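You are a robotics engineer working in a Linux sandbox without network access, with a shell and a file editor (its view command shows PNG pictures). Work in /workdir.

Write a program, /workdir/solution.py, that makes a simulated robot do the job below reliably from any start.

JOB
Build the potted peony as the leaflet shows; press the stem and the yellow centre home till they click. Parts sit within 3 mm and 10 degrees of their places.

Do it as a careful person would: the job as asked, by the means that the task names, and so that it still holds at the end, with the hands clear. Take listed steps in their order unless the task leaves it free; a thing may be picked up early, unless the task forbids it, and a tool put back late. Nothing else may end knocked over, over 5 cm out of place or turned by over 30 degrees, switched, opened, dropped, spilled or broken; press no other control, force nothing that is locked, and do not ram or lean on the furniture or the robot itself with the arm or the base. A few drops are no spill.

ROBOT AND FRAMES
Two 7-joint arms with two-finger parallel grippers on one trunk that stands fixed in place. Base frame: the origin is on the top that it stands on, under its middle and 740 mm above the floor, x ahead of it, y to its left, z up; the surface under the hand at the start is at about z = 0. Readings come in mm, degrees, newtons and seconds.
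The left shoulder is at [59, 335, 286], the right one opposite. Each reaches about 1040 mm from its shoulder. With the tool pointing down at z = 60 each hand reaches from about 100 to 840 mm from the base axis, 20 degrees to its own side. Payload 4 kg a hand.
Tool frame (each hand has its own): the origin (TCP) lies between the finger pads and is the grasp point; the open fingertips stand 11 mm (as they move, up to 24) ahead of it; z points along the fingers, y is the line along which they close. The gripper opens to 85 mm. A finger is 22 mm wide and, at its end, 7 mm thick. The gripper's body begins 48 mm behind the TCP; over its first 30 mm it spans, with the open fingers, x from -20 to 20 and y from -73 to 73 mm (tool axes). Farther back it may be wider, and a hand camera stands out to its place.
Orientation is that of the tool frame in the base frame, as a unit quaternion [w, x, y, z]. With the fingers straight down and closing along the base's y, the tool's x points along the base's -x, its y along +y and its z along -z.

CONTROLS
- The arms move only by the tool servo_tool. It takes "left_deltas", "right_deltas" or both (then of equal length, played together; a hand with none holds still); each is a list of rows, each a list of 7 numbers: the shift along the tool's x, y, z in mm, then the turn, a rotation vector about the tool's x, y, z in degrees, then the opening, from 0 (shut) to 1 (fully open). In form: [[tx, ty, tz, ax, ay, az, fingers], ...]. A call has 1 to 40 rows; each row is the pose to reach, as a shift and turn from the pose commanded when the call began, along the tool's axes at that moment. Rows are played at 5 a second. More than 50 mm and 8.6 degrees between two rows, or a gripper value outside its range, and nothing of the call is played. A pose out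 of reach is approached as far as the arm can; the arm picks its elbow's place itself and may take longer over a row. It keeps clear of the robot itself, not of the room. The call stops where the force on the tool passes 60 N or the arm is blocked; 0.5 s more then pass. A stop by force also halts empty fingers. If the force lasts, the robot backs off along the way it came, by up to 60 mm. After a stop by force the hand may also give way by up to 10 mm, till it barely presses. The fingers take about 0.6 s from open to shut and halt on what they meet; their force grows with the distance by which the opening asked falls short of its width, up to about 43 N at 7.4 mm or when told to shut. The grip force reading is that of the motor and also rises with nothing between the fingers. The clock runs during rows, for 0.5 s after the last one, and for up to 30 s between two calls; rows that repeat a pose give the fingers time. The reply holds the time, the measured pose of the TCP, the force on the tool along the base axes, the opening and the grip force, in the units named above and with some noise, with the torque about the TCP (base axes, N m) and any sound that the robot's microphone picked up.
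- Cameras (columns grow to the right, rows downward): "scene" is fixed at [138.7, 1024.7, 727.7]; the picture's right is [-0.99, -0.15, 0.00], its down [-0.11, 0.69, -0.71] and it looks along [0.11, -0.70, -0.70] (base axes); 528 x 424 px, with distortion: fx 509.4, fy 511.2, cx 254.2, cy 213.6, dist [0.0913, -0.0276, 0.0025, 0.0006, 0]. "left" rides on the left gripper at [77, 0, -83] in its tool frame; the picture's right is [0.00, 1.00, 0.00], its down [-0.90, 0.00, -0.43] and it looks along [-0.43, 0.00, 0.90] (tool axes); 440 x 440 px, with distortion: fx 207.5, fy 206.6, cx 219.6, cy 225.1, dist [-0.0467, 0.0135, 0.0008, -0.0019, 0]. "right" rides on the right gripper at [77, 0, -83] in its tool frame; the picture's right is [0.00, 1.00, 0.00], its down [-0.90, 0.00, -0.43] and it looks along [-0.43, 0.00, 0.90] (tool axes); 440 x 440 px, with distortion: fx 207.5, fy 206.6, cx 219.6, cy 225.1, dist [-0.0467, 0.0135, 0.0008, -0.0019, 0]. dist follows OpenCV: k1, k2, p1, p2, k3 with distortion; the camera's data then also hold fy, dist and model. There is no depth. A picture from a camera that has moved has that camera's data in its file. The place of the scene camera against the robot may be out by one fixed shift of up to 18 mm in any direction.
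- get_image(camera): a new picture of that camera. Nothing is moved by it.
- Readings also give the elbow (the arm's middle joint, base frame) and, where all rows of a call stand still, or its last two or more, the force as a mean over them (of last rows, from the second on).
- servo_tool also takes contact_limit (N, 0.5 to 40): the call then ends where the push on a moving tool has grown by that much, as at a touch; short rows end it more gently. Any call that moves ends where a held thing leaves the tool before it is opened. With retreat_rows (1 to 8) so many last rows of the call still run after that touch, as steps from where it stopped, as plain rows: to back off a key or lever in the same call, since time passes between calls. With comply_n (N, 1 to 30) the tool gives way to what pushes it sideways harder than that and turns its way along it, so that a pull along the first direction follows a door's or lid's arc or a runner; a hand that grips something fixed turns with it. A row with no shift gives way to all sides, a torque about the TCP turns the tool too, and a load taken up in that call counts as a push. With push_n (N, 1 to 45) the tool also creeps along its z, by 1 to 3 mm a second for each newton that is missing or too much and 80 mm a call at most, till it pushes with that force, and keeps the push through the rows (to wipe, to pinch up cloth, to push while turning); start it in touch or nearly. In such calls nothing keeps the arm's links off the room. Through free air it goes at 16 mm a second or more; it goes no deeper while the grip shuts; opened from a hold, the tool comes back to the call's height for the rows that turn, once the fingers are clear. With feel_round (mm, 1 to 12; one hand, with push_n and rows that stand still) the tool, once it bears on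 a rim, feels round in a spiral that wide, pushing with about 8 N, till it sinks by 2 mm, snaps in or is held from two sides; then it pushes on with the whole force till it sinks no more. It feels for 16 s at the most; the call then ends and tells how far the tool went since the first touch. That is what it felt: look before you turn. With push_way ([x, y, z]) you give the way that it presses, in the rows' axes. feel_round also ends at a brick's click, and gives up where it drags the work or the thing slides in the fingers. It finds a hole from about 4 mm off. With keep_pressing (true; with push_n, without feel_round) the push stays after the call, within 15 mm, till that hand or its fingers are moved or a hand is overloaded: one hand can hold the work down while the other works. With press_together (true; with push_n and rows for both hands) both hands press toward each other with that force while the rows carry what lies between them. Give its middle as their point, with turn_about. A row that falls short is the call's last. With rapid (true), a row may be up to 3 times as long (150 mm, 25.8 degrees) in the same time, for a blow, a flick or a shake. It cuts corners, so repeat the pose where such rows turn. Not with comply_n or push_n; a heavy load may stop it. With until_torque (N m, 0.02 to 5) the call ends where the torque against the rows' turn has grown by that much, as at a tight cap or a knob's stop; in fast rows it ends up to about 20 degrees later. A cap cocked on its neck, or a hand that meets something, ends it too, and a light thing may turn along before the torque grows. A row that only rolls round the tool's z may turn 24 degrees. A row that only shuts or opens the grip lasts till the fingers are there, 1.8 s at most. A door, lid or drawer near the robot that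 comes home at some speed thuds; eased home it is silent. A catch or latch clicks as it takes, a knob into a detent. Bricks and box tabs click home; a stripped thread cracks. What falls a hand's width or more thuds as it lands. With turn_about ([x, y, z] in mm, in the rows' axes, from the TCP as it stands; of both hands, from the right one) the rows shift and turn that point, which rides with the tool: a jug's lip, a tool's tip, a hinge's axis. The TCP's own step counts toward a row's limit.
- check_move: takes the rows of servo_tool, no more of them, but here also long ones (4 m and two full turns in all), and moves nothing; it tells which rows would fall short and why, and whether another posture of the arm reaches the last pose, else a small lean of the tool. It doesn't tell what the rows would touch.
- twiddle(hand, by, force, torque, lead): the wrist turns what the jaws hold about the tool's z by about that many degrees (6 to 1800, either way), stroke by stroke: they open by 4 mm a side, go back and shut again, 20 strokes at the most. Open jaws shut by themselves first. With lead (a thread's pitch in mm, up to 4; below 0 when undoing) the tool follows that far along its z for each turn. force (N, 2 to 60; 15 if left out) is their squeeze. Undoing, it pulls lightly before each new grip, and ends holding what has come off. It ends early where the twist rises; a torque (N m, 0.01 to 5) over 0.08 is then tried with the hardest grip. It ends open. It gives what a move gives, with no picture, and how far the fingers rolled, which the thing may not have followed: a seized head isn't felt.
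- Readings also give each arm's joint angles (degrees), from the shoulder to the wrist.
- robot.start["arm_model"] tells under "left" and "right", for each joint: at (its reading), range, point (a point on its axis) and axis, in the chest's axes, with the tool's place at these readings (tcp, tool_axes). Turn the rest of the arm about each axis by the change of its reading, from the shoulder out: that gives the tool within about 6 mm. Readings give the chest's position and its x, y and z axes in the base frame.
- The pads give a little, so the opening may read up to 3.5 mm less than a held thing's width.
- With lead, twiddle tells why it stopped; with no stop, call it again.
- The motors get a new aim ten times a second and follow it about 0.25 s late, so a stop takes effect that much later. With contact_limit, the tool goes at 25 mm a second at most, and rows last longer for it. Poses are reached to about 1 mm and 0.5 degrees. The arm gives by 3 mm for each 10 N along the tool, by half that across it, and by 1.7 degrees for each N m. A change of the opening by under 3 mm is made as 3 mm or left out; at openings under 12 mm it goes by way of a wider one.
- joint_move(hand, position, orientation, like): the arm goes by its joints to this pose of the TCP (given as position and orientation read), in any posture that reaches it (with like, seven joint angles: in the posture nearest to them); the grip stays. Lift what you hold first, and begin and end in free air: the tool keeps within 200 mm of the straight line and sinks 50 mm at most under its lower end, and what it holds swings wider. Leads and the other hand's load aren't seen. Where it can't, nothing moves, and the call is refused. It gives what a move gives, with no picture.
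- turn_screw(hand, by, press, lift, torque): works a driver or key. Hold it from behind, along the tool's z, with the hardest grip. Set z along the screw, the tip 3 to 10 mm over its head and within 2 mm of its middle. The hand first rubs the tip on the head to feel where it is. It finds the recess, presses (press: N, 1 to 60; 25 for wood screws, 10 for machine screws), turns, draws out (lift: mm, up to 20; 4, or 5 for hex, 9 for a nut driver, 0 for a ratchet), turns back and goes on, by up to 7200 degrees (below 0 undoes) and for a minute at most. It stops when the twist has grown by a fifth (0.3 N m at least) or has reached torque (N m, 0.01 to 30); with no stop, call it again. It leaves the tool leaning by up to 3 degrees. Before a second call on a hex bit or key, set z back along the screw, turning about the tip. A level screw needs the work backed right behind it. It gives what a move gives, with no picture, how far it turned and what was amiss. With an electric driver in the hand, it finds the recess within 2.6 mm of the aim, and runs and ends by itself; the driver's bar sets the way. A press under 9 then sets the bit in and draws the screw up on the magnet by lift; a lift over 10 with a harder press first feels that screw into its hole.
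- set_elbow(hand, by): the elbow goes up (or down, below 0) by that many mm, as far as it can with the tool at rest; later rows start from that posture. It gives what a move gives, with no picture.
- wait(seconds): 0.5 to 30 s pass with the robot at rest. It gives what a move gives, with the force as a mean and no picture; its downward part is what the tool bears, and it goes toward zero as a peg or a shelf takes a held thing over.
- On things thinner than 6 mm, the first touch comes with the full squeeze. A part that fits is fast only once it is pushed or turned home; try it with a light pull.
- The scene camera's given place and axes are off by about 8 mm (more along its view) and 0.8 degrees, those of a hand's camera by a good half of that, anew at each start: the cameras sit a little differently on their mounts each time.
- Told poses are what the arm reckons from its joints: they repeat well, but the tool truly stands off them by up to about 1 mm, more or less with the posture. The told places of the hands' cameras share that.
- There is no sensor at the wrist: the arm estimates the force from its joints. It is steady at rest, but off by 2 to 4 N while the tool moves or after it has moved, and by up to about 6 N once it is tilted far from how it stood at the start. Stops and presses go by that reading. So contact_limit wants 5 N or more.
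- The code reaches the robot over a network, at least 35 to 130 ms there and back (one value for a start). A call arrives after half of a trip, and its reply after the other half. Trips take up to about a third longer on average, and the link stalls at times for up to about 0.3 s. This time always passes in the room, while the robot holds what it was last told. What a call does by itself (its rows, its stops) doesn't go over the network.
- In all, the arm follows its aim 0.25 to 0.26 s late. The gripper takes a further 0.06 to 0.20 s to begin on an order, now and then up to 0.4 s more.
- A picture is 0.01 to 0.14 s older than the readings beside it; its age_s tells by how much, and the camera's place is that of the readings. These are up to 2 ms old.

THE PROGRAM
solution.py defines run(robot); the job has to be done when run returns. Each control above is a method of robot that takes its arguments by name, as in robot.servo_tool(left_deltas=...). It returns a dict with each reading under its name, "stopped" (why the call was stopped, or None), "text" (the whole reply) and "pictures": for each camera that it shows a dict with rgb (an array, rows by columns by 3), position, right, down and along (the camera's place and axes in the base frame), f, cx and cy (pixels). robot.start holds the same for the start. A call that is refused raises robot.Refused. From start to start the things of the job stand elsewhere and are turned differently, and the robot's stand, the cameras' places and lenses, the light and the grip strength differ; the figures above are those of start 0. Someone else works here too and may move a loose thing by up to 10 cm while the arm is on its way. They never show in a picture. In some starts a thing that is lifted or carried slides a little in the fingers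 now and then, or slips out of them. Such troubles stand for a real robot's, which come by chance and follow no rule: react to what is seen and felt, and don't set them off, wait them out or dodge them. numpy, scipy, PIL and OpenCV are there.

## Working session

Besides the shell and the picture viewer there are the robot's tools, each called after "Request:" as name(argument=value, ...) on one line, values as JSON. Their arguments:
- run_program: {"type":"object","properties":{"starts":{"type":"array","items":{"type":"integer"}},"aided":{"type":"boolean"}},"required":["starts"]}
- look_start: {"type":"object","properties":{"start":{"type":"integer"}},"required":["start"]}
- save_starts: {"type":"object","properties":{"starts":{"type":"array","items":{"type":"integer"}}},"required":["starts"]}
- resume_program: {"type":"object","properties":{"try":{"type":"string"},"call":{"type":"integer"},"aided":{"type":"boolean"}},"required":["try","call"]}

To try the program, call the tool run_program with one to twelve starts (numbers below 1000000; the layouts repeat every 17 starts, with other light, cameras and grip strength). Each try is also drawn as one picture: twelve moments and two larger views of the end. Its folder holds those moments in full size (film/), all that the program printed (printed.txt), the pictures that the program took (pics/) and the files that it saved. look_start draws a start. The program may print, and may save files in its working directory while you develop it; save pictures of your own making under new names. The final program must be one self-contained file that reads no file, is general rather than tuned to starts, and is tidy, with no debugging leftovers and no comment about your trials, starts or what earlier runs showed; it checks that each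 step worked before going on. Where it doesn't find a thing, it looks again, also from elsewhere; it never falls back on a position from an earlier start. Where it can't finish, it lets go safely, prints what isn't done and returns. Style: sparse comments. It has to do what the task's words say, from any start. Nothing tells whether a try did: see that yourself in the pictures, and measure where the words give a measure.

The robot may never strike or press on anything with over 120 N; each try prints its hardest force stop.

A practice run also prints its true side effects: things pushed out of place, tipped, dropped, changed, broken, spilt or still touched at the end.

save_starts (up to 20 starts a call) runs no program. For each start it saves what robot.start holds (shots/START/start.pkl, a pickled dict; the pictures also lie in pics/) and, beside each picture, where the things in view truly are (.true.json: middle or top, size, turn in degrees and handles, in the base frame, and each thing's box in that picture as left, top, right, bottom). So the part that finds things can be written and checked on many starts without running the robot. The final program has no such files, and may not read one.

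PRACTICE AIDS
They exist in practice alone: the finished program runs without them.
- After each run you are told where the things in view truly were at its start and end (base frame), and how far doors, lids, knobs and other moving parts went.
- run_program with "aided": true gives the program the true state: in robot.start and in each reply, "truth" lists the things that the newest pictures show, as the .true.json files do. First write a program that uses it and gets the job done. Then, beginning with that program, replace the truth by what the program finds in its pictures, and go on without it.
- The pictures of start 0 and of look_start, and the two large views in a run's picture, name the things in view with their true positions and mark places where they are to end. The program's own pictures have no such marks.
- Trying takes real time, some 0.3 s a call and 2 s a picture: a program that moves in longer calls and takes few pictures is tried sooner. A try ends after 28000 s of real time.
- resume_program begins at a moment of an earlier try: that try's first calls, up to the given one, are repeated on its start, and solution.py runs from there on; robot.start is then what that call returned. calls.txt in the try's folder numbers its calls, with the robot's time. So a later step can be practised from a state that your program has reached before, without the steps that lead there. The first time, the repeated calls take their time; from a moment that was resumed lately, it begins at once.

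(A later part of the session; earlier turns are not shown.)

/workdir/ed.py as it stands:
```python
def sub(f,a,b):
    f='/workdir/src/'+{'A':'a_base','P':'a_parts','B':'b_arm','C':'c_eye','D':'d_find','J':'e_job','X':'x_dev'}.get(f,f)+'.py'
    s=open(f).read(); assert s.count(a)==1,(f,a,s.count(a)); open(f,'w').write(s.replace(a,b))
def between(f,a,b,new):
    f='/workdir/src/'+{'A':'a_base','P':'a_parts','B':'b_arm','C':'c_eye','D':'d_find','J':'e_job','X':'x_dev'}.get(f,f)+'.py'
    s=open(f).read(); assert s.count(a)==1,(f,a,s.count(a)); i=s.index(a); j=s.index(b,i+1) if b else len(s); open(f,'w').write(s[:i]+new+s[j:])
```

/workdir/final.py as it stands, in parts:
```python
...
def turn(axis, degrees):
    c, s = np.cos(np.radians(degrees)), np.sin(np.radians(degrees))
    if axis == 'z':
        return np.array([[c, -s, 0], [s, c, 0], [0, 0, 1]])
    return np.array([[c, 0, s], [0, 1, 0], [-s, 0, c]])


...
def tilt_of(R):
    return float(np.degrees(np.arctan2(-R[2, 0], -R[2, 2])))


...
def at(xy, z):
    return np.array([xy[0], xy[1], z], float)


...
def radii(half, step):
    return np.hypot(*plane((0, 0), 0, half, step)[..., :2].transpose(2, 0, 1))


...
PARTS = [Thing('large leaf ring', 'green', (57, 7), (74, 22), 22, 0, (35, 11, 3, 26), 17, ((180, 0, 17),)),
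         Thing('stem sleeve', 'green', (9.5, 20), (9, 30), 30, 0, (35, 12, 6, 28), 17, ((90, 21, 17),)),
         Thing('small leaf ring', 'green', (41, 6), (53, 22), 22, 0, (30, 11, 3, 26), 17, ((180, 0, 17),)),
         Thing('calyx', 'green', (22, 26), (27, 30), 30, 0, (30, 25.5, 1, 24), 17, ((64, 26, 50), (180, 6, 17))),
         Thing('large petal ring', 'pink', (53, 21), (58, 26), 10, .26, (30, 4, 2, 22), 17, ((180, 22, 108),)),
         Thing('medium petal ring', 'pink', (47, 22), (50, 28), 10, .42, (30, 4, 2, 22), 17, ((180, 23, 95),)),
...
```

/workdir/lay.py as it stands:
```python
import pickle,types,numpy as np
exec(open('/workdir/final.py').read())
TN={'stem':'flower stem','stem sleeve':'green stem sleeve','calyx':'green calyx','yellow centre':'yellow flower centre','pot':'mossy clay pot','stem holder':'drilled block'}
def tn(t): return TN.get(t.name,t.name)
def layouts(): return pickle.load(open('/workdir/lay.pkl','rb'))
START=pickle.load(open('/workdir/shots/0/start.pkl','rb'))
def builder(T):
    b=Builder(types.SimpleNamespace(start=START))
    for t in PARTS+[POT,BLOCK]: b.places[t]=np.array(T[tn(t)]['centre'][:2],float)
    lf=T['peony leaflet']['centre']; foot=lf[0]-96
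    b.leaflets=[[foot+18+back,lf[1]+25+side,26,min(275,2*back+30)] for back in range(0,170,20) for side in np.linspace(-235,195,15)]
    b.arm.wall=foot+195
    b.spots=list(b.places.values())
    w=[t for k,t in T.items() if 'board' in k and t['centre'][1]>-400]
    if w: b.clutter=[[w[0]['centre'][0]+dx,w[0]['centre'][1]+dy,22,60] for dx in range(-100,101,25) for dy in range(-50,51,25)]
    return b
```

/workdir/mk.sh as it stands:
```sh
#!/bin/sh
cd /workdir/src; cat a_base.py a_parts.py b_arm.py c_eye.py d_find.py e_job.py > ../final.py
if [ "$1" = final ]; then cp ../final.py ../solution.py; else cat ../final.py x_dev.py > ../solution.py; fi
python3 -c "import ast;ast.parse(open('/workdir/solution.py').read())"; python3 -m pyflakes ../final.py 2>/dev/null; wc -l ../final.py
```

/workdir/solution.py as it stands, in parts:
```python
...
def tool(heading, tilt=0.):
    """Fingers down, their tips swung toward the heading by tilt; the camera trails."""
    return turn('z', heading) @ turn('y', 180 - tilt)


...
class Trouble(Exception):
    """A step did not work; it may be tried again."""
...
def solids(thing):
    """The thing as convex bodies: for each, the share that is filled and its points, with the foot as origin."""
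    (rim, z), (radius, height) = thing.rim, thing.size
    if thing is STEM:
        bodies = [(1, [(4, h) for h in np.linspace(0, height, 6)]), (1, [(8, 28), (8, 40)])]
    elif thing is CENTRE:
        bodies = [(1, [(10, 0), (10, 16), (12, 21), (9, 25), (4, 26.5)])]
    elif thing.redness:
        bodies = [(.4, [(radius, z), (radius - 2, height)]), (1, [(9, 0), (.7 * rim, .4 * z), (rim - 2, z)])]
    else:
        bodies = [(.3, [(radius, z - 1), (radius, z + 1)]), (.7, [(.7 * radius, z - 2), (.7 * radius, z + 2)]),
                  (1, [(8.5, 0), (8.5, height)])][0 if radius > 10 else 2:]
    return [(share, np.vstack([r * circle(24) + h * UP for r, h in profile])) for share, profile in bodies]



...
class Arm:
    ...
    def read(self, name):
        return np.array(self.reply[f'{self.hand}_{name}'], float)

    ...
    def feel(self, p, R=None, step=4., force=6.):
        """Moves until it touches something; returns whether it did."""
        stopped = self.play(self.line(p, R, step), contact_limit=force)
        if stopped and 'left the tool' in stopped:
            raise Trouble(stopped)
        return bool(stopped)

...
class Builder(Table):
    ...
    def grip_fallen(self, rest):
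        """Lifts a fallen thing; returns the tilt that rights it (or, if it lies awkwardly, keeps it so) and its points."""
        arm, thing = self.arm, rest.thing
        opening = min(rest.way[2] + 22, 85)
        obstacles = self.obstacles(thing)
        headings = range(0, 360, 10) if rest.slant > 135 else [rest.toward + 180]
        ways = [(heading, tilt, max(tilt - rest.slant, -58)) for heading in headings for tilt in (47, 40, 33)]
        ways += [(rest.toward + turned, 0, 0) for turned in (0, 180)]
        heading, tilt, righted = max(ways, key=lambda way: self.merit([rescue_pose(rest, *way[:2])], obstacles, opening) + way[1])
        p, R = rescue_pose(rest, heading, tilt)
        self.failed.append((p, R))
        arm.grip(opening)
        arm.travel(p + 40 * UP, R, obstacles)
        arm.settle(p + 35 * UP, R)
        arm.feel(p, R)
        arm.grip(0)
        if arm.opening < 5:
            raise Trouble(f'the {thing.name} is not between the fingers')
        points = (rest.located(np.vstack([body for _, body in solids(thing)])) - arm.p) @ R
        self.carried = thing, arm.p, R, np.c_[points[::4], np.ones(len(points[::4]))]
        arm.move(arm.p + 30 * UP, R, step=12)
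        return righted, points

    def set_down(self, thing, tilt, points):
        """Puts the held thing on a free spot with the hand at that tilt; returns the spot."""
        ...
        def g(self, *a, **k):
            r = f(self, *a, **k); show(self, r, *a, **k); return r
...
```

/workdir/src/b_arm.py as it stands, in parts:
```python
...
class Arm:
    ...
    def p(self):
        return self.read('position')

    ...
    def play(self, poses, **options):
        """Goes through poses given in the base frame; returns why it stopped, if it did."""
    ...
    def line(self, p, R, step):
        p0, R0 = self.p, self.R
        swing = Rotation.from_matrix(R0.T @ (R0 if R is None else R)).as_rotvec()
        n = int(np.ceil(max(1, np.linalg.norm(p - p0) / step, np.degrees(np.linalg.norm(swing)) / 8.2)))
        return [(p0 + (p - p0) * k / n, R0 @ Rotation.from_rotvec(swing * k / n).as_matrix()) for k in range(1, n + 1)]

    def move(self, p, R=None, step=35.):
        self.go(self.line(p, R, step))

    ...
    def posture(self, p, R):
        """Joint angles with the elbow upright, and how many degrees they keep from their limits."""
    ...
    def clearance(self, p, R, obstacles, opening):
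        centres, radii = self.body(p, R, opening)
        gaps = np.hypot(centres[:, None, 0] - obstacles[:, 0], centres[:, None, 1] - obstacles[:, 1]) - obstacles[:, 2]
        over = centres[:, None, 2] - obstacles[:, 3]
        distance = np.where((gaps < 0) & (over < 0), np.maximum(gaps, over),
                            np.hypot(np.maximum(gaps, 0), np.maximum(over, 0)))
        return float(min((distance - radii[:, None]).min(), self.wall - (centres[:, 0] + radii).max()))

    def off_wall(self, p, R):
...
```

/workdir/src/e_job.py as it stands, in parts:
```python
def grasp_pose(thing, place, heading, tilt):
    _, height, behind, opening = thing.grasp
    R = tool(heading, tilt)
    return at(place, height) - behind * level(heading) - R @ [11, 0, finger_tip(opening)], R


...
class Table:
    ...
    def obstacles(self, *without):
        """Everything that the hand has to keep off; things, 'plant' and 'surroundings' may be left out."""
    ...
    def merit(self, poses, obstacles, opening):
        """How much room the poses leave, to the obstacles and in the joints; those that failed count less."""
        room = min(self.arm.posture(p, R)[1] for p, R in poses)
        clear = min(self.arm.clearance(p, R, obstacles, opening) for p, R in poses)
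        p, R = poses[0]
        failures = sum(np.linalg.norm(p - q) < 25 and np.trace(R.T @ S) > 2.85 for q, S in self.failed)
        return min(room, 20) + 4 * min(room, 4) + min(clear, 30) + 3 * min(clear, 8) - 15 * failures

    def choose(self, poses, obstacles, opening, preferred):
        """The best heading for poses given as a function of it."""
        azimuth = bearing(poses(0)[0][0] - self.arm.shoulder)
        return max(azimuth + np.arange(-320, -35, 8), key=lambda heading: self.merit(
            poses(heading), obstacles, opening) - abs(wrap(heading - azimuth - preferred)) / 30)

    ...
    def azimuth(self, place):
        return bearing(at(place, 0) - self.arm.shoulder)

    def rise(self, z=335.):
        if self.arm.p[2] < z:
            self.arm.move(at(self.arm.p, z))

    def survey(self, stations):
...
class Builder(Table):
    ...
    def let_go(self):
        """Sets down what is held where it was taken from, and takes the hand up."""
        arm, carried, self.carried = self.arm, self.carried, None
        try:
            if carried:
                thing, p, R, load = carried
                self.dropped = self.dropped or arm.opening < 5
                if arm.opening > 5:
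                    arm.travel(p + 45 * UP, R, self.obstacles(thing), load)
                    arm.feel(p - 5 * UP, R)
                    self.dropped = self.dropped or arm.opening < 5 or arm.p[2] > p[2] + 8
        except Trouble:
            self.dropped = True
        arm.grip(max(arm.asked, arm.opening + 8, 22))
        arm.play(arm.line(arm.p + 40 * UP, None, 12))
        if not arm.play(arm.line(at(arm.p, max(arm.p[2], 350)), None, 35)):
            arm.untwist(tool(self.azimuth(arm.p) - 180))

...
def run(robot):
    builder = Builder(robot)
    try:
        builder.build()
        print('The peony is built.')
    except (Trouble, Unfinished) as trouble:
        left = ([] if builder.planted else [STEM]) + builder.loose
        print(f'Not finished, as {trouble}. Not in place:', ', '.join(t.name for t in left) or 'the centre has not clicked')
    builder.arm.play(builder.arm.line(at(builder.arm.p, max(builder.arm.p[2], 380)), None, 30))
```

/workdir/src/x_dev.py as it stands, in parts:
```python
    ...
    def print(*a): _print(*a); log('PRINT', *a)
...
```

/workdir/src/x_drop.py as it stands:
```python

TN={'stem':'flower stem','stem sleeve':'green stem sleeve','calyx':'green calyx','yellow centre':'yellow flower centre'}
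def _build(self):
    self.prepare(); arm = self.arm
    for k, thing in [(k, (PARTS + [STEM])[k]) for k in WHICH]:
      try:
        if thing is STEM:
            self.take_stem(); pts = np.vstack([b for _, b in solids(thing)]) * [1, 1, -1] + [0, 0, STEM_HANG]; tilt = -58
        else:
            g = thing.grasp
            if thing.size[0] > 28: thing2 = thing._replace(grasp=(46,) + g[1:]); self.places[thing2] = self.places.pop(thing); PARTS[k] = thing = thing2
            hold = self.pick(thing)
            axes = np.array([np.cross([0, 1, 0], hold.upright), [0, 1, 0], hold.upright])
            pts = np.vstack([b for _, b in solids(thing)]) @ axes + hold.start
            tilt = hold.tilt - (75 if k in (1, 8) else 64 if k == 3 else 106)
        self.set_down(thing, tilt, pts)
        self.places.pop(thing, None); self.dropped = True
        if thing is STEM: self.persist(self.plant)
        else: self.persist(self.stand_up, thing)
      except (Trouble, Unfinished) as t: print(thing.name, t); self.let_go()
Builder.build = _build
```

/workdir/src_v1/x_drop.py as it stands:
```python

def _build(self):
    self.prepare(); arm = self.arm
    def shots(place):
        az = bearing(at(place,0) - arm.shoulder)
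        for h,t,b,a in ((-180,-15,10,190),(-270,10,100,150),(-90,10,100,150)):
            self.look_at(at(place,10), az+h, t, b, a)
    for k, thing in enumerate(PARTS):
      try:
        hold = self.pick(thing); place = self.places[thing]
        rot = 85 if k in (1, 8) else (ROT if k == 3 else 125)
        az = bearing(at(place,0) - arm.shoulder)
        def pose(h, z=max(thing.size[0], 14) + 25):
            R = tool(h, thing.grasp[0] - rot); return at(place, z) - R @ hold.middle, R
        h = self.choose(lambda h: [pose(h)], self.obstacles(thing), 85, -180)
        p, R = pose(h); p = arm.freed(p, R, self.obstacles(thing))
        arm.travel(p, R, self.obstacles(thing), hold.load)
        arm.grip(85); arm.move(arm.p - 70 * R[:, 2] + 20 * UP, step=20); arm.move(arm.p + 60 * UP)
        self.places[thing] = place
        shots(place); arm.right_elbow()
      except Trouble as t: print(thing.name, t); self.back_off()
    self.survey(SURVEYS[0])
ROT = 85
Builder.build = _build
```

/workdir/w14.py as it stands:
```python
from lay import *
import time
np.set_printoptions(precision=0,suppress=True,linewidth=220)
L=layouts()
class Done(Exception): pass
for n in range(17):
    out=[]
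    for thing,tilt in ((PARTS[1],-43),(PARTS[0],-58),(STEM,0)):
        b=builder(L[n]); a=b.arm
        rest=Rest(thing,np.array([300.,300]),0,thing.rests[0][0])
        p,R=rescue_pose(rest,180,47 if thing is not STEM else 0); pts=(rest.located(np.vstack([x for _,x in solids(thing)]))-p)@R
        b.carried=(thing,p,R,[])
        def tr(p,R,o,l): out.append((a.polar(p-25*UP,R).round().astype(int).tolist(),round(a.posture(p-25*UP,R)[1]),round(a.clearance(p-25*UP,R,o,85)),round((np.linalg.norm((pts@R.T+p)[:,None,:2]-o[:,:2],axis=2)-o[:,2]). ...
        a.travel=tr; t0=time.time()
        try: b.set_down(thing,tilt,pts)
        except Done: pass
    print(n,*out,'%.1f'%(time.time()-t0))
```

```bash
cd /workdir && cut -c1-200 runs/019_start43/log.txt | grep -v 'pick$\|heading'
```

```text
54 prepared [-2.2  1.8 -7.8  0.1 -0.5 -0.2] {'stem holder': [358.0, 395.0], 'pot': [396.0, 246.0], 'large petal': [465.0, 82.0], 'medium peta': [168.0, 90.0], 'calyx': [228.0, 480.0], 'small petal': [
72 picked yellow centre [256.6 203. ] w 23.9 tilt 30 foot [11.4  0.  35. ] pic 15
79   set_elbow 60 [ 100.   56.   50.  108.   -9.   48. -111.] -> [  80.   47.   17.  108.   24.   52. -143.] rise 55 shift 0.5 dt 2.1
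87   feel False short 0.8 z 26.2 set_down
88   grip 34 33.6 [364. -44.  25. -77. -45.] [  83.   55.   18.  103.   24.   55. -146.]
91   set down [330.  90.]
127   examine yellow centre [327.5  95. ] (array([327.1,  95.3]), 231, 82) pic 24 [([328.0, 95.0, 12.0], 86)]
142   feel False short 0.0 z 30.3 grip_fallen
145   gripped at 33 to -49 op 23.2
147   set_elbow 62 [  4.  53. -50. 106.  24.  42.  86.] -> [ 28.  41. -11. 108. -20.  42. 127.] rise 60 shift 0.5 dt 2.5
154   feel True short 2.4 z 27.1 set_down
155   grip 33 33.2 [ 436.  -54.   27. -282.  -49.] [ 18.  62. -19.  86. -24.  65. 141.]
158   set down [300. -30.]
169   examine yellow centre [300. -30.] (array([298.7, -29.1]), 1, 0) pic 27 [([300.0, -29.0, 13.0], 0)]
173   joint_move [ 64.7  28.8   0.  105.9 -13.9  43.4 -94.4] [202.5 -90.4 129. ]
173    -> [64.8, 28.7, 0.3, 105.9, -13.8, 43.5, -94.4]
185   grip 0 16.8 [430. -65.  35. -75.  46.] [ 19.  55. -24. 109. -41.  39. -39.]
186 picked small leaf ring [229.5 -68.5] w 16.8 tilt 46 foot [17.   0.  33.3] pic 30
198   feel False short -0.9 z 52.9 set_down
199   grip 27 26.7 [436. -69.  53. -76. -60.] [ 102.   65.    9.   80.   35.   82. -149.]
204   set down [240. -60.]
206   ?? ["left hand out of reach, approached as far as the arm can: row 4 (row 4: the arm would meet the robot's body; short by 6.0 mm and 0.0 degrees)"]
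206   ?? ["left hand out of reach, approached as far as the arm can: row 1 (row 1: the arm would meet the robot's body; short by 39.0 mm and 0.0 degrees)"]
206 PRINT Again: the arm falls short
208   ?? ["left hand out of reach, approached as far as the arm can: row 1 (row 1: the arm would meet the robot's body; short by 10.0 mm and 0.0 degrees)"]
210   ?? ["left hand out of reach, approached as far as the arm can: row 1 (row 1: the arm would meet the robot's body; short by 28.0 mm and 0.0 degrees)"]
210   ?? ["left hand out of reach, approached as far as the arm can: row 1 (row 1: the arm would meet the robot's body; short by 32.0 mm and 0.0 degrees)"]
211   ?? ["left hand out of reach, approached as far as the arm can: row 1 (row 1: the arm would meet the robot's body; short by 39.0 mm and 0.0 degrees)"]
211 PRINT Again: the arm falls short
213   ?? ["left hand out of reach, approached as far as the arm can: row 1 (row 1: the arm would meet the robot's body; short by 10.0 mm and 0.0 degrees)"]
214   ?? ["left hand out of reach, approached as far as the arm can: row 1 (row 1: the arm would meet the robot's body; short by 28.0 mm and 0.0 degrees)"]
215   ?? ["left hand out of reach, approached as far as the arm can: row 1 (row 1: the arm would meet the robot's body; short by 32.0 mm and 0.0 degrees)"]
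216   ?? ["left hand out of reach, approached as far as the arm can: row 1 (row 1: the arm would meet the robot's body; short by 39.0 mm and 0.0 degrees)"]
216 PRINT Again: the arm falls short
218   ?? ["left hand out of reach, approached as far as the arm can: row 1 (row 1: the arm would meet the robot's body; short by 10.0 mm and 0.0 degrees)"]
219   ?? ["left hand out of reach, approached as far as the arm can: row 1 (row 1: the arm would meet the robot's body; short by 28.0 mm and 0.0 degrees)"]
220   ?? ["left hand out of reach, approached as far as the arm can: row 1 (row 1: the arm would meet the robot's body; short by 32.0 mm and 0.0 degrees)"]
221   ?? ["left hand out of reach, approached as far as the arm can: row 1 (row 1: the arm would meet the robot's body; short by 39.0 mm and 0.0 degrees)"]
221 PRINT Again: the arm falls short
223   ?? ["left hand out of reach, approached as far as the arm can: row 1 (row 1: the arm would meet the robot's body; short by 10.0 mm and 0.0 degrees)"]
223   ?? ["left hand out of reach, approached as far as the arm can: row 1 (row 1: the arm would meet the robot's body; short by 28.0 mm and 0.0 degrees)"]
224   ?? ["left hand out of reach, approached as far as the arm can: row 1 (row 1: the arm would meet the robot's body; short by 32.0 mm and 0.0 degrees)"]
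225   ?? ["left hand out of reach, approached as far as the arm can: row 1 (row 1: the arm would meet the robot's body; short by 39.0 mm and 0.0 degrees)"]
225 PRINT Again: the arm falls short
227   ?? ["left hand out of reach, approached as far as the arm can: row 1 (row 1: the arm would meet the robot's body; short by 10.0 mm and 0.0 degrees)"]
228   ?? ["left hand out of reach, approached as far as the arm can: row 1 (row 1: the arm would meet the robot's body; short by 28.0 mm and 0.0 degrees)"]
229   ?? ["left hand out of reach, approached as far as the arm can: row 1 (row 1: the arm would meet the robot's body; short by 32.0 mm and 0.0 degrees)"]
230   ?? ["left hand out of reach, approached as far as the arm can: row 1 (row 1: the arm would meet the robot's body; short by 39.0 mm and 0.0 degrees)"]
230 PRINT Again: the arm falls short
232   ?? ["left hand out of reach, approached as far as the arm can: row 1 (row 1: the arm would meet the robot's body; short by 10.0 mm and 0.0 degrees)"]
233   ?? ["left hand out of reach, approached as far as the arm can: row 1 (row 1: the arm would meet the robot's body; short by 28.0 mm and 0.0 degrees)"]
233   ?? ["left hand out of reach, approached as far as the arm can: row 1 (row 1: the arm would meet the robot's body; short by 32.0 mm and 0.0 degrees)"]
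234   ?? ["left hand out of reach, approached as far as the arm can: row 1 (row 1: the arm would meet the robot's body; short by 39.0 mm and 0.0 degrees)"]
234 PRINT Again: the arm falls short
236   ?? ["left hand out of reach, approached as far as the arm can: row 1 (row 1: the arm would meet the robot's body; short by 10.0 mm and 0.0 degrees)"]
237   ?? ["left hand out of reach, approached as far as the arm can: row 1 (row 1: the arm would meet the robot's body; short by 28.0 mm and 0.0 degrees)"]
238   ?? ["left hand out of reach, approached as far as the arm can: row 1 (row 1: the arm would meet the robot's body; short by 32.0 mm and 0.0 degrees)"]
239   ?? ["left hand out of reach, approached as far as the arm can: row 1 (row 1: the arm would meet the robot's body; short by 39.0 mm and 0.0 degrees)"]
239 PRINT Again: the arm falls short
241   ?? ["left hand out of reach, approached as far as the arm can: row 1 (row 1: the arm would meet the robot's body; short by 10.0 mm and 0.0 degrees)"]
242   ?? ["left hand out of reach, approached as far as the arm can: row 1 (row 1: the arm would meet the robot's body; short by 28.0 mm and 0.0 degrees)"]
242   ?? ["left hand out of reach, approached as far as the arm can: row 1 (row 1: the arm would meet the robot's body; short by 32.0 mm and 0.0 degrees)"]
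244   ?? ["left hand out of reach, approached as far as the arm can: row 1 (row 1: the arm would meet the robot's body; short by 39.0 mm and 0.0 degrees)"]
244 PRINT Again: the arm falls short
245   ?? ["left hand out of reach, approached as far as the arm can: row 1 (row 1: the arm would meet the robot's body; short by 10.0 mm and 0.0 degrees)"]
246   ?? ["left hand out of reach, approached as far as the arm can: row 1 (row 1: the arm would meet the robot's body; short by 28.0 mm and 0.0 degrees)"]
247   ?? ["left hand out of reach, approached as far as the arm can: row 1 (row 1: the arm would meet the robot's body; short by 32.0 mm and 0.0 degrees)"]
248   ?? ["left hand out of reach, approached as far as the arm can: row 1 (row 1: the arm would meet the robot's body; short by 39.0 mm and 0.0 degrees)"]
248 PRINT Again: the arm falls short
250   ?? ["left hand out of reach, approached as far as the arm can: row 1 (row 1: the arm would meet the robot's body; short by 10.0 mm and 0.0 degrees)"]
250   ?? ["left hand out of reach, approached as far as the arm can: row 1 (row 1: the arm would meet the robot's body; short by 28.0 mm and 0.0 degrees)"]
250 PRINT small leaf ring a step keeps failing
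252   ?? ["left hand out of reach, approached as far as the arm can: row 1 (row 1: the arm would meet the robot's body; short by 10.0 mm and 0.0 degrees)"]
253   ?? ["left hand out of reach, approached as far as the arm can: row 1 (row 1: the arm would meet the robot's body; short by 28.0 mm and 0.0 degrees)"]
256   ?? ["left hand out of reach, approached as far as the arm can: row 1 (row 1: the arm would meet the robot's body; short by 39.0 mm and 0.0 degrees)"]
256 PRINT large leaf ring the arm falls short
258   ?? ["left hand out of reach, approached as far as the arm can: row 1 (row 1: the arm would meet the robot's body; short by 10.0 mm and 0.0 degrees)"]
258   ?? ["left hand out of reach, approached as far as the arm can: row 1 (row 1: the arm would meet the robot's body; short by 28.0 mm and 0.0 degrees)"]
260   ?? ["left hand out of reach, approached as far as the arm can: row 1 (row 1: the arm would meet the robot's body; short by 39.0 mm and 0.0 degrees)"]
278   feel False short 0.6 z 175.6 take_stem
295   feel False short -0.1 z 91.8 set_down
296   grip 18 17.6 [ 299.   55.   92. -294.  -58.] [-89.  53.  -6. 101. -27.  78. 162.]
303   set down [270. 510.]
305   ?? ['left hand out of reach, approached as far as the arm can: row 2 (row 2: joint 6 at its end (1 is at the shoulder); short by 8.0 mm and 1.0 degrees)']
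334   set_elbow 176 [ -89.   56. -102.  128.   59.   88.   16.] -> [-67.  13. -40. 128.  26.  46.  64.] rise 171 shift 0.7 dt 3.1
346   examine stem [260.1 527.4] (array([257.7, 530.3]), 120, 91) pic 41 [([257.0, 530.0, 6.0], 91)]
357   feel False short -0.1 z 27.1 grip_fallen
359   grip 0 8.0 [ 312.   60.   27. -120.   40.] [-90.  51. -10. 107. -19.  56. -24.]
360   gripped at 40 to -51 op 8.0
367   socket (array([396.6, 245.5,  82. ]), array([-51.5,   1.3, 161.4])) pic 43
377   feel True short 13.4 z 233.4 plant
381   !! [386.2, 225.4, 232.0] 8.0  ['heard: snap']
381   press True 232.0 [-0.2 -1.4 18. ]
385 PRINT The peony is built.
```

```bash
cd /workdir && cat > w15.py <<'E'
from lay import *
L=layouts()
for n in range(17):
    b=builder(L[n]); a=b.arm; b.planted=True; out=[]
    for thing in PARTS:
        usual,opening=thing.grasp[0],thing.grasp[3]; place,ob=b.places[thing],b.obstacles(thing)
        ways=[(b.choose(lambda h:[grasp_pose(thing,place,h,t)],ob,opening,-120),t) for t in ([usual,45] if thing.size[0]<30 else [usual])]
        h,t=max(ways,key=lambda w:b.merit([grasp_pose(thing,place,*w)],ob,opening)+25*(w[1]==usual))
        P=grasp_pose(thing,place,h,t)
        out.append('%4d%s%3d/%3d'%(h-b.azimuth(place),'*' if t==45 else ' ',a.posture(*P)[1],a.clearance(*P,ob,opening)))
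        del b.places[thing]; b.built.append(thing)
    print('%2d'%n,' |'.join(out))
E
python3 w15.py > v/before.txt; cat > t.py <<'E'
from ed import *
sub('B','''        return float(min((distance - radii[:, None]).min(), self.wall - (centres[:, 0] + radii).max()))
''','''        off_trunk = np.maximum(centres[:, 0] - radii, centres[:, 1] - 250) + 20
        return float(min((distance - radii[:, None]).min(), self.wall - (centres[:, 0] + radii).max(), off_trunk.min()))
''')
sub('J','''    def rise(self, z=335.):
        if self.arm.p[2] < z:
            self.arm.move(at(self.arm.p, z))
''','''    def rise(self, z=350.):
        """Takes the hand straight up; returns whether it got there."""
        arm = self.arm
        R = arm.R @ turn('y', min(tilt_of(arm.R), 0))
        return arm.p[2] > z - 1 or not arm.play(arm.line(at(arm.p, z), R, 35))
''')
sub('J','''        if not arm.play(arm.line(at(arm.p, max(arm.p[2], 350)), None, 35)):
''','''        if self.rise():
''')
sub('J','''    builder.arm.play(builder.arm.line(at(builder.arm.p, max(builder.arm.p[2], 380)), None, 30))''','''    builder.rise(380)''')
E
python3 t.py && ./mk.sh && python3 w15.py > v/after.txt; cat v/after.txt; diff v/before.txt v/after.txt | grep '^<'; python3 w14.py
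```

```text
1475 ../final.py
 0 -119  44/ 70 |-263   8/ 10 |-120  48/ 41 |-143   3/ 20 |-224  24/ 39 |-192  53/ 39 |-119  54/124 |-127  23/ 70 |-216  47/ 34
 1 -119  42/ 59 | -80  70/ -3 |-120  46/ 42 | -87  72/ 31 |-144  31/ 33 |-120  63/ 80 |-119  69/ 48 |-137  21/ 57 | -80  64/ 17
 2 -119  49/ 88 |-248  32/ 24 |-120  61/158 |-232  37/ 30 |-256  63/ 30 |-263  67/ 14 |-150  22/ 26 |-119  54/ 57 |-179  16/ 59
 3 -119  43/ 52 |-287  74/ 20 |-121  57/101 |-119  58/103 |-176  20/ 35 |-136  59/ 32 |-119  30/ 52 |-279*  4/  8 |-167* 33/ 30
 4 -119  42/ 72 | -93  19/ 37 |-120  67/ 39 |-119  67/ 42 |-200  21/ 46 |-119  41/ 57 |-119  62/ 45 |-119  69/187 | -71  41/ 32
 5 -119  52/ 64 |-120  22/ 55 |-120  53/ 33 |-119  41/ 52 |-184  30/ 34 |-152  66/ 33 |-119  42/136 |-272  19/ 12 |-104  61/  8
 6 -119  45/ 92 |-142  56/ 25 |-120  63/ 93 |-135  21/ 44 |-160  33/ 39 |-200  63/ 31 |-111  46/ 30 |-119  50/ 45 |-118  62/241
 7 -119  54/ 68 |-232  28/ 20 |-112  43/ 33 |-119  63/134 |-224  23/ 60 |-120  52/ 41 |-120  52/ 36 | -80  23/ 31 |-130  22/ 39
 8 -119  45/ 96 |-134  53/ 12 |-121  43/ 71 |-119  53/ 47 |-232  50/ 34 |-192  66/ 35 |-119  64/224 |-272  61/ 32 |-304  50/ 26
 9 -119  47/ 78 |-192  23/ 32 |-120  53/ 90 |-119  42/ 47 |-232  45/ 30 |-120  58/ 73 |-118  24/ 96 |-104  17/ 21 |-241  46/ 33
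10 -119  41/ 92 |-110  58/ 31 |-137  41/ 30 |-119  63/ 43 |-152  31/ 42 |-272  71/ 28 |-119  62/226 |-143  67/ 16 |-280*  5/  8
11 -119  45/101 |-164  20/ 43 |-120  60/ 37 |-119  49/ 44 |-152  29/ 40 |-192  48/ 34 |-119  53/197 |-256  15/ 29 |-320  40/ 12
12 -119  53/ 87 |-232  54/ 29 |-120  50/ 53 | -95  25/ 24 |-160  28/ 37 |-128  68/ 30 |-126  22/ 87 |-256  10/ 11 |-256  60/ 33
13 -119  41/ 78 | -87* 15/ 22 |-121  49/ 70 |-119  53/ 19 |-136  34/ 34 |-184  59/ 35 |-119  44/118 |-296  57/  0 | -95  35/ 30
14 -119  56/ 75 |-112  12/ 20 | -56  52/ 30 |-129  21/ 42 |-120  53/ 90 |-128  69/ 32 |-134  23/ 53 |-119  68/187 |-222* 33/  3
15 -119  52/ 60 |-120  55/ 42 |-120  58/ 30 |-142* 31/ 32 |-120  24/ 61 | -72  73/ 39 |-119  42/ 52 |-184  43/ 29 |-232  54/ 32
16 -119  44/ 73 |-119  55/ 50 |-129  21/ 51 |-119  42/ 93 |-264  71/ 32 |-207  19/ 29 |-119  60/ 93 |-119  63/ 84 | -71   6/  6
0 ([395, -35, 31, -77, -43], 5, 41, 36) ([451, 46, 75, -283, -58], 9, 98, 59) ([352, 71, 26, -115, 0], 31, 8, 60) 0.3
1 ([436, -36, 31, -78, -43], 9, 22, 62) ([466, 30, 75, -263, -58], 8, 81, 58) ([402, 41, 26, -113, 0], 43, 28, 15) 0.3
2 ([453, -39, 31, -78, -43], 11, 39, 107) ([455, -40, 75, -77, -58], 10, 62, 62) ([474, -48, 26, -249, 0], 62, 20, 50) 0.5
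3 ([385, -42, 31, -283, -43], 4, 36, 103) ([465, 43, 75, -263, -58], 8, 46, 39) ([276, 68, 26, -99, 0], 11, 55, 28) 0.3
4 ([407, -44, 31, -78, -43], 6, 46, 76) ([488, 41, 75, -263, -58], 11, 66, 71) ([398, -55, 26, -267, 0], 42, 13, 49) 0.4
5 ([573, -53, 31, -98, -43], 27, 31, 95) ([395, 26, 75, -284, -58], 3, 84, 47) ([269, 19, 26, -99, 0], 9, -4, 12) 0.6
6 ([407, -50, 31, -78, -43], 6, 24, 59) ([451, 46, 75, -283, -58], 9, 101, 59) ([369, 66, 26, -114, 0], 35, 23, 29) 0.3
7 ([398, -79, 31, -282, -43], 5, 26, 74) ([406, -9, 75, -284, -58], 4, 31, 25) ([313, -35, 26, -243, 0], 21, 7, 25) 0.4
8 ([395, 60, 31, -283, -43], 5, 10, 28) ([463, 48, 75, -263, -58], 7, 95, 56) ([346, -56, 26, -245, 0], 29, 18, 22) 0.3
9 ([449, -50, 31, -78, -43], 11, 32, 65) ([439, 32, 75, -263, -58], 4, 95, 60) ([306, 58, 26, -117, 0], 19, 32, 19) 0.3
10 ([412, 56, 31, -282, -43], 6, 18, 48) ([465, 43, 75, -263, -58], 8, 69, 36) ([369, -52, 26, -246, 0], 35, 62, 79) 0.4
11 ([411, 20, 31, -282, -43], 6, 24, 49) ([463, 48, 75, -263, -58], 7, 94, 65) ([376, 73, 26, -114, 0], 37, 17, 24) 0.3
12 ([388, -49, 31, -283, -43], 4, 14, 46) ([381, 32, 75, -284, -58], 1, 112, 77) ([312, 49, 26, -117, 0], 20, 32, 25) 0.3
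13 ([434, -18, 31, -98, -43], 7, 17, 50) ([465, 43, 75, -263, -58], 8, 78, 38) ([387, -62, 26, -247, 0], 40, 50, 30) 0.3
14 ([393, -25, 31, -77, -43], 4, 16, 63) ([355, 35, 75, -284, -58], -1, 60, 67) ([338, -53, 26, -265, 0], 27, 16, 42) 0.3
15 ([365, -44, 31, -77, -43], 1, 30, 50) ([406, 17, 75, -284, -58], 4, 70, 27) ([443, -48, 26, -268, 0], 54, -1, 14) 0.3
16 ([395, 35, 31, -283, -43], 5, 13, 41) ([463, 48, 75, -263, -58], 7, 64, 70) ([298, -44, 26, -243, 0], 17, 33, 44) 0.3
```

```bash
cd /workdir && python3 - <<'E'
s=open('src/x_drop.py').read()
s=s.replace("""        self.set_down(thing, tilt, pts)""","""            if thing.redness:
                tilt = hold.tilt - 140; pts = np.vstack([pts, -125 * tool(0, tilt)[2]])
        self.set_down(thing, tilt, pts)""").replace("if thing.size[0] > 28: thing2 = thing._replace(grasp=(46,) + g[1:])","if thing.size[0] > 28: thing2 = thing._replace(grasp=(46 if k < 4 else 36 if k < 7 else 45,) + g[1:])")
open('src/x_drop.py','w').write(s)
E
./mk.sh && cat src/x_drop.py >> solution.py && echo "WHICH=[0,4,5,6,7]" >> solution.py
```

```text
1475 ../final.py
```

Request:
run_program(starts=[43,42], aided=true)

```text
start 43: the program ran to its end; ended at 480 s after 293 calls; force stops 0; side effects: none; picture: runs/020_start43/film.png
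truly, at the start (base frame, mm): mossy clay pot middle [397.0, 246.0, 41.0], turned 46.0 degrees; large leaf ring middle [440.0, 536.0, 11.0], turned -169.0 degrees; green stem sleeve middle [391.0, -7.0, 15.0], turned -95.0 degrees; small leaf ring middle [230.0, -65.0, 11.0], turned 110.0 degrees; green calyx middle [229.0, 481.0, 15.0], turned -37.0 degrees; large petal ring middle [463.0, 81.0, 13.0], turned -84.0 degrees; medium petal ring middle [168.0, 90.0, 14.0], turned -127.0 degrees; small petal ring middle [114.0, 508.0, 14.0], turned -112.0 degrees; tiny petal ring middle [257.0, 315.0, 12.0], turned -74.0 degrees; flower stem middle [358.0, 397.0, 104.0], turned -99.0 degrees; yellow flower centre middle [257.0, 203.0, 13.0], turned 39.0 degrees; teal succulent middle [350.0, -197.0, 25.0], turned -16.0 degrees; red berry cluster middle [428.0, -197.0, 26.0], turned 58.0 degrees; drilled block middle [358.0, 397.0, 17.0], turned -99.0 degrees; teal succulent middle [272.0, -197.0, 25.0], turned -90.0 degrees; peony leaflet middle [644.0, 270.0, 133.0], turned -90.0 degrees
truly, at the end (base frame, mm): mossy clay pot middle [397.0, 246.0, 41.0], turned 46.0 degrees; large leaf ring middle [499.0, 443.0, 12.0], turned -125.0 degrees; green stem sleeve middle [391.0, -7.0, 15.0], turned -95.0 degrees; small leaf ring middle [230.0, -65.0, 11.0], turned 110.0 degrees; green calyx middle [229.0, 481.0, 15.0], turned -37.0 degrees; large petal ring middle [147.0, 417.0, 13.0], turned 97.0 degrees; medium petal ring middle [450.0, 169.0, 14.0], turned -10.0 degrees; small petal ring middle [247.0, 127.0, 14.0], turned 179.0 degrees; tiny petal ring middle [257.0, 315.0, 12.0], turned -74.0 degrees; flower stem middle [358.0, 397.0, 104.0], turned -99.0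 degrees; yellow flower centre middle [257.0, 203.0, 13.0], turned 39.0 degrees; drilled block middle [358.0, 397.0, 17.0], turned -99.0 degrees; wreath ring middle [385.0, -491.0, 13.0], turned -90.0 degrees; drilled board middle [350.0, -745.0, 9.0], turned -90.0 degrees
tiny petal ring the tiny petal ring has moved or does not stand upright
The peony is built.

start 42: the program ran to its end; ended at 487 s after 290 calls; force stops 0; side effects: none; picture: runs/020_start42/film.png
truly, at the start (base frame, mm): mossy clay pot middle [377.0, 377.0, 41.0], turned -105.0 degrees; large leaf ring middle [380.0, 650.0, 11.0], turned 80.0 degrees; green stem sleeve middle [239.0, 424.0, 15.0], turned 80.0 degrees; small leaf ring middle [150.0, 123.0, 11.0], turned -161.0 degrees; green calyx middle [263.0, 480.0, 15.0], turned -170.0 degrees; large petal ring middle [445.0, 126.0, 13.0], turned 0.0 degrees; medium petal ring middle [283.0, 237.0, 14.0], turned -2.0 degrees; small petal ring middle [154.0, 659.0, 14.0], turned -73.0 degrees; tiny petal ring middle [397.0, 239.0, 12.0], turned 100.0 degrees; flower stem middle [383.0, 504.0, 104.0], turned -104.0 degrees; yellow flower centre middle [478.0, 257.0, 13.0], turned 102.0 degrees; drilled block middle [383.0, 504.0, 17.0], turned -104.0 degrees; peony leaflet middle [628.0, 336.0, 133.0], turned -90.0 degrees; teal succulent middle [350.0, -97.0, 25.0], turned -16.0 degrees; red berry cluster middle [428.0, -97.0, 26.0], turned 58.0 degrees; teal succulent middle [272.0, -97.0, 25.0], turned -90.0 degrees
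truly, at the end (base frame, mm): mossy clay pot middle [377.0, 377.0, 41.0], turned -105.0 degrees; large leaf ring middle [380.0, 650.0, 11.0], turned 80.0 degrees; green stem sleeve middle [239.0, 424.0, 15.0], turned 80.0 degrees; small leaf ring middle [150.0, 123.0, 11.0], turned -161.0 degrees; green calyx middle [285.0, 449.0, 15.0], turned -73.0 degrees; large petal ring middle [225.0, 535.0, 13.0], turned 29.0 degrees; medium petal ring middle [212.0, 314.0, 14.0], turned 118.0 degrees; small petal ring middle [131.0, 668.0, 14.0], turned -145.0 degrees; tiny petal ring middle [397.0, 239.0, 12.0], turned 100.0 degrees; flower stem middle [383.0, 504.0, 104.0], turned -104.0 degrees; yellow flower centre middle [478.0, 257.0, 13.0], turned 102.0 degrees; peony leaflet middle [628.0, 336.0, 133.0], turned -90.0 degrees; drilled board middle [350.0, -645.0, 9.0], turned -90.0 degrees; wreath ring middle [385.0, -391.0, 13.0], turned -90.0 degrees
large leaf ring the large leaf ring has moved or does not stand upright
Again: stopped in row 3 (left hand): the held thing left the tool; the commanded pose is now the measured one
tiny petal ring the tiny petal ring has moved or does not stand upright
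The peony is built.
```

```bash
cd /workdir && for s in 43 42; do cut -c1-170 runs/020_start$s/log.txt | grep -v 'pick$\|heading\|set_elbow\|joint_move\|  ->' | head -90; done
```

```text
56 prepared [-1.7  1.6 -7.2  0.1 -0.4 -0.1] {'stem holder': [358.0, 395.0], 'pot': [395.0, 246.0], 'large petal': [464.0, 83.0], 'medium peta': [168.0, 90.0], 'calyx': [2
74   grip 0 17.6 [ 430.   27.   34. -277.   46.] [ 15.  54.  20. 105.  38.  47.  38.]
75 picked large leaf ring [439.  536.3] w 17.6 tilt 46 foot [16.6  0.  32.4] pic 15
85   feel False short 0.2 z 74.4 set_down
86   grip 28 27.6 [ 449.   32.   74. -283.  -60.] [-75.  68. -31.  77. -18.  77. 134.]
92   set down [450. 540.]
134   examine large leaf ring [435.  579.9] (array([435.2, 579.8]), 0, 180) pic 24 [([436.0, 580.0, 11.0], 180)]
151   feel True short 4.6 z 42.7 grip_fallen
153   grip 0 17.2 [ 448.   33.   44. -292.   47.] [ -2.  50.   0. 112.  68.  52.  22.]
154   gripped at 47 to -58 op 17.2
166   feel False short -0.6 z 71.0 set_down
167   grip 27 27.6 [ 450.   32.   71. -284.  -58.] [-65.  64. -11.  78. -32.  82. 145.]
173   set down [450. 540.]
186   examine large leaf ring [450. 540.] (array([500.9, 439.9]), 13, 0) pic 27 [([499.0, 443.0, 12.0], 173)]
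208   grip 0 18.1 [ 477.  -32.   30. -232.   36.] [48. 62.  6. 70. 17. 79. 32.]
210 picked large petal ring [462.8  82.7] w 18.1 tilt 36 foot [12.7  0.  27.8] pic 30
241   feel False short -0.4 z 123.6 set_down
242   grip 28 27.6 [ 127.    7.  124.  -73. -104.] [-117.  -84. -154.  110.   11.   87. -156.]
249   set down [180. 360.]
291   ?? ['left hand out of reach, approached as far as the arm can: row 1']
294   ?? ['left hand out of reach, approached as far as the arm can: row 1']
294   examine large petal ring [145.1 414.2] (array([143.3, 419. ]), 10, 2) pic 39 [([147.0, 417.0, 13.0], 0)]
317 picked medium petal ring [167.9  89.6] w 16.8 tilt 36 foot [12.6  0.  29.6] pic 42
332   feel False short 4.5 z 128.5 set_down
333   grip 27 26.7 [ 457.  -34.  129.  -98. -104.] [  86.   84.   29.   82.   49.   92. -151.]
338   set down [450.  90.]
373   examine medium petal ring [450.5 169.2] (array([450.7, 168.7]), 1, 1) pic 51 [([450.0, 169.0, 14.0], 0)]
393 picked small petal ring [113.  508.5] w 17.2 tilt 36 foot [13.   0.  29.4] pic 54
408   feel False short 0.3 z 124.3 set_down
409   grip 27 27.6 [ 322.  -36.  124.  -98. -104.] [ 103.   84.   28.  102.   37.   84. -160.]
413   set down [330. 150.]
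448   examine small petal ring [315.6 167.9] None pic 63 [([247.0, 127.0, 14.0], 0)]
465   examine small petal ring [315. 169.] (array([246.3, 127.1]), 16, 4) pic 66 [([247.0, 127.0, 14.0], 0)]
474 PRINT tiny petal ring the tiny petal ring has moved or does not stand upright
475   grip 74 73.6 [198.  -2.  56. -98.  45.] [-34.  44.  11. 132. -41.  53.   4.]
479 PRINT The peony is built.
54 prepared [ 5.3  2.3 -2.8 -0.1  0.2  0.2] {'stem holder': [385.0, 502.0], 'pot': [377.0, 377.0], 'large petal': [443.0, 126.0], 'medium peta': [284.0, 237.0], 'stem sle
71 PRINT large leaf ring the large leaf ring has moved or does not stand upright
72   grip 34 34.1 [443.  46.  58. -40.  46.] [ -89.   47.  -21.  132.   65.  -31. -174.]
75   ?? ['left hand out of reach, approached as far as the arm can: row 1']
107   grip 0 17.6 [ 438.  -29.   30. -232.   36.] [46. 58.  6. 80. 18. 73. 28.]
108 picked large petal ring [443.6 126.8] w 17.6 tilt 36 foot [12.2  0.  28.5] pic 17
121   feel False short -0.3 z 123.7 set_down
122   grip 28 27.5 [ 256.   58.  124. -263. -104.] [-123.   82.  -14.  108.  -35.   88.  173.]
127   set down [210. 540.]
169   examine large petal ring [222.  535.9] (array([220.9, 539.9]), 9, 2) pic 26 [([224.0, 537.0, 13.0], 0)]
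191   grip 0 17.6 [ 249.  -23.   31. -192.   36.] [ 28.  47.   1. 110.   5.  58.   3.]
193 picked medium petal ring [284.4 237.4] w 17.6 tilt 36 foot [13.2  0.  28.6] pic 29
217   feel False short 0.7 z 124.7 set_down
218   !! [207.3, 256.4, 124.5] 26.8  ['heard: thud']
218   grip 27 26.8 [ 165.  -27.  124.  -75. -104.] [ -99.  -80. -170.  107.   24.   94. -174.]
224   set down [210. 270.]
268   examine medium petal ring [211.7 314.2] (array([213., 314.]), 2, 1) pic 38 [([212.0, 314.0, 14.0], 0)]
286   grip 0 16.7 [ 346.   75.   32. -120.   36.] [-99.  50.  -5. 103. -22.  58. -24.]
287 picked small petal ring [153.4 659.5] w 16.7 tilt 36 foot [14.   0.  29.7] pic 41
307   feel False short -0.2 z 123.8 set_down
308   grip 27 26.4 [ 345.   77.  124. -282. -104.] [-130.   86.  -28.   82.  -31.  101.  149.]
312   ?? ['left hand out of reach, approached as far as the arm can: row 1']
314   ?? ['left hand out of reach, approached as far as the arm can: row 1']
314   set down [150. 660.]
316   !! [50.1, 708.1, 278.2] 26.4  ['heard: thud']
355   examine small petal ring [187.2 637.4] (array([194.7, 639.5]), 1, 180) pic 50 [([195.0, 639.0, 14.0], 180)]
365   feel False short -0.2 z 20.3 grip_fallen
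367   grip 0 76.8 [ 339.   67.   21. -117.   47.] [-92.  57.  -1.  98. -28.  68. -17.]
368   !! [192.2, 642.2, 50.3] 63.1 stopped in row 3 (left hand): the held thing left the tool; the commanded pose is now the measured one []
368 PRINT Again: stopped in row 3 (left hand): the held thing left the tool; the commanded pose is now the measured one
372   feel True short 35.1 z 51.1 let_go
373   grip 22 22.0 [ 340.   67.   51. -117.   47.] [-92.  53.  -0.  98. -28.  71. -18.]
410   examine small petal ring [187.7 612.8] (array([194.8, 615.7]), 11, 180) pic 59 [([195.0, 615.0, 14.0], 180)]
422   feel False short -0.3 z 20.2 grip_fallen
424   grip 0 72.4 [ 319.   65.   21. -145.   47.] [-81.  59.  -2.  90. -14.  76. -12.]
425   gripped at 47 to -58 op 72.4
442   feel False short -0.4 z 37.3 set_down
443   grip 82 82.5 [ 345.   76.   37. -282.  -58.] [-117.   61.  -12.   99.  -31.   68.  157.]
447   set down [150. 660.]
463   examine small petal ring [150. 660.] (array([131.9, 668.2]), 4, 1) pic 62 [([131.0, 668.0, 14.0], 0)]
481 PRINT tiny petal ring the tiny petal ring has moved or does not stand upright
482   grip 74 74.4 [ 351.  -17.   55. -263.   45.] [ 54.  49.  11. 109.  34.  56.  27.]
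486 PRINT The peony is built.
```

```bash
cd /workdir && cat > t.py <<'E'
from ed import *
sub('J',"max(tilt - rest.slant, -58)","max(tilt - rest.slant, -72)")
sub('J','''        arm.feel(p, R)
        if arm.p[2] > p[2] + 4:
            raise Trouble(f'the fingers met the {thing.name}')
''','''        arm.feel(p, R)
        if arm.p[2] > p[2] + 4:
            self.dropped = True
            raise Trouble(f'the fingers met the {thing.name}')
''')
E
python3 t.py && ./mk.sh && cat src/x_drop.py >> solution.py && echo "WHICH=[0,2]" >> solution.py
```

```text
1476 ../final.py
```

Request:
run_program(starts=[43,45], aided=true)

```text
start 43: the program ran to its end; ended at 315 s after 203 calls; force stops 0; side effects: none; picture: runs/021_start43/film.png
truly, at the start (base frame, mm): mossy clay pot middle [397.0, 246.0, 41.0], turned 46.0 degrees; large leaf ring middle [440.0, 536.0, 11.0], turned -169.0 degrees; green stem sleeve middle [391.0, -7.0, 15.0], turned -95.0 degrees; small leaf ring middle [230.0, -65.0, 11.0], turned 110.0 degrees; green calyx middle [229.0, 481.0, 15.0], turned -37.0 degrees; large petal ring middle [463.0, 81.0, 13.0], turned -84.0 degrees; medium petal ring middle [168.0, 90.0, 14.0], turned -127.0 degrees; small petal ring middle [114.0, 508.0, 14.0], turned -112.0 degrees; tiny petal ring middle [257.0, 315.0, 12.0], turned -74.0 degrees; flower stem middle [358.0, 397.0, 104.0], turned -99.0 degrees; yellow flower centre middle [257.0, 203.0, 13.0], turned 39.0 degrees; teal succulent middle [350.0, -197.0, 25.0], turned -16.0 degrees; red berry cluster middle [428.0, -197.0, 26.0], turned 58.0 degrees; drilled block middle [358.0, 397.0, 17.0], turned -99.0 degrees; teal succulent middle [272.0, -197.0, 25.0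], turned -90.0 degrees; peony leaflet middle [644.0, 270.0, 133.0], turned -90.0 degrees
truly, at the end (base frame, mm): mossy clay pot middle [397.0, 246.0, 41.0], turned 46.0 degrees; large leaf ring middle [314.0, 537.0, 11.0], turned -177.0 degrees; green stem sleeve middle [391.0, -7.0, 15.0], turned -95.0 degrees; small leaf ring middle [335.0, 44.0, 11.0], turned -17.0 degrees; green calyx middle [229.0, 481.0, 15.0], turned -37.0 degrees; large petal ring middle [463.0, 81.0, 13.0], turned -84.0 degrees; medium petal ring middle [168.0, 90.0, 14.0], turned -127.0 degrees; small petal ring middle [114.0, 508.0, 14.0], turned -112.0 degrees; tiny petal ring middle [257.0, 315.0, 12.0], turned -74.0 degrees; flower stem middle [358.0, 397.0, 104.0], turned -99.0 degrees; yellow flower centre middle [257.0, 203.0, 13.0], turned 39.0 degrees; wreath ring middle [385.0, -491.0, 13.0], turned -90.0 degrees; drilled board middle [350.0, -745.0, 9.0], turned -90.0 degrees; peony leaflet middle [644.0, 270.0, 133.0], turned -90.0 degrees; drilled block middle [358.0, 397.0, 17.0], turned -99.0 degrees
The peony is built.

start 45: the program ran to its end; ended at 325 s after 201 calls; force stops 0; side effects: none; picture: runs/021_start45/film.png
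truly, at the start (base frame, mm): mossy clay pot middle [381.0, 360.0, 41.0], turned -160.0 degrees; large leaf ring middle [377.0, 645.0, 11.0], turned 159.0 degrees; green stem sleeve middle [133.0, 256.0, 15.0], turned 7.0 degrees; small leaf ring middle [265.0, 30.0, 11.0], turned 99.0 degrees; green calyx middle [187.0, 538.0, 15.0], turned 106.0 degrees; large petal ring middle [476.0, 35.0, 13.0], turned 178.0 degrees; medium petal ring middle [401.0, 177.0, 14.0], turned -3.0 degrees; small petal ring middle [79.0, 619.0, 14.0], turned -139.0 degrees; tiny petal ring middle [248.0, 290.0, 12.0], turned 172.0 degrees; flower stem middle [301.0, 502.0, 104.0], turned -85.0 degrees; yellow flower centre middle [509.0, 251.0, 13.0], turned 13.0 degrees; drilled block middle [301.0, 502.0, 17.0], turned -85.0 degrees; teal succulent middle [350.0, -97.0, 25.0], turned -16.0 degrees; red berry cluster middle [428.0, -97.0, 26.0], turned 58.0 degrees; teal succulent middle [272.0, -97.0, 25.0], turned -90.0 degrees; cream rose middle [350.0, -173.0, 26.0], turned 21.0 degrees
truly, at the end (base frame, mm): mossy clay pot middle [381.0, 360.0, 41.0], turned -160.0 degrees; large leaf ring middle [215.0, 642.0, 11.0], turned -7.0 degrees; green stem sleeve middle [133.0, 256.0, 15.0], turned 7.0 degrees; small leaf ring middle [396.0, 531.0, 11.0], turned 107.0 degrees; green calyx middle [187.0, 538.0, 15.0], turned 106.0 degrees; large petal ring middle [476.0, 35.0, 13.0], turned 178.0 degrees; medium petal ring middle [401.0, 177.0, 14.0], turned -3.0 degrees; small petal ring middle [79.0, 619.0, 14.0], turned -139.0 degrees; tiny petal ring middle [248.0, 290.0, 12.0], turned 172.0 degrees; flower stem middle [301.0, 502.0, 104.0], turned -85.0 degrees; yellow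 flower centre middle [509.0, 251.0, 13.0], turned 13.0 degrees; peony leaflet middle [639.0, 343.0, 133.0], turned -90.0 degrees; drilled board middle [350.0, -645.0, 9.0], turned -90.0 degrees; drilled block middle [301.0, 502.0, 17.0], turned -85.0 degrees; wreath ring middle [385.0, -391.0, 13.0], turned -90.0 degrees
The peony is built.
```

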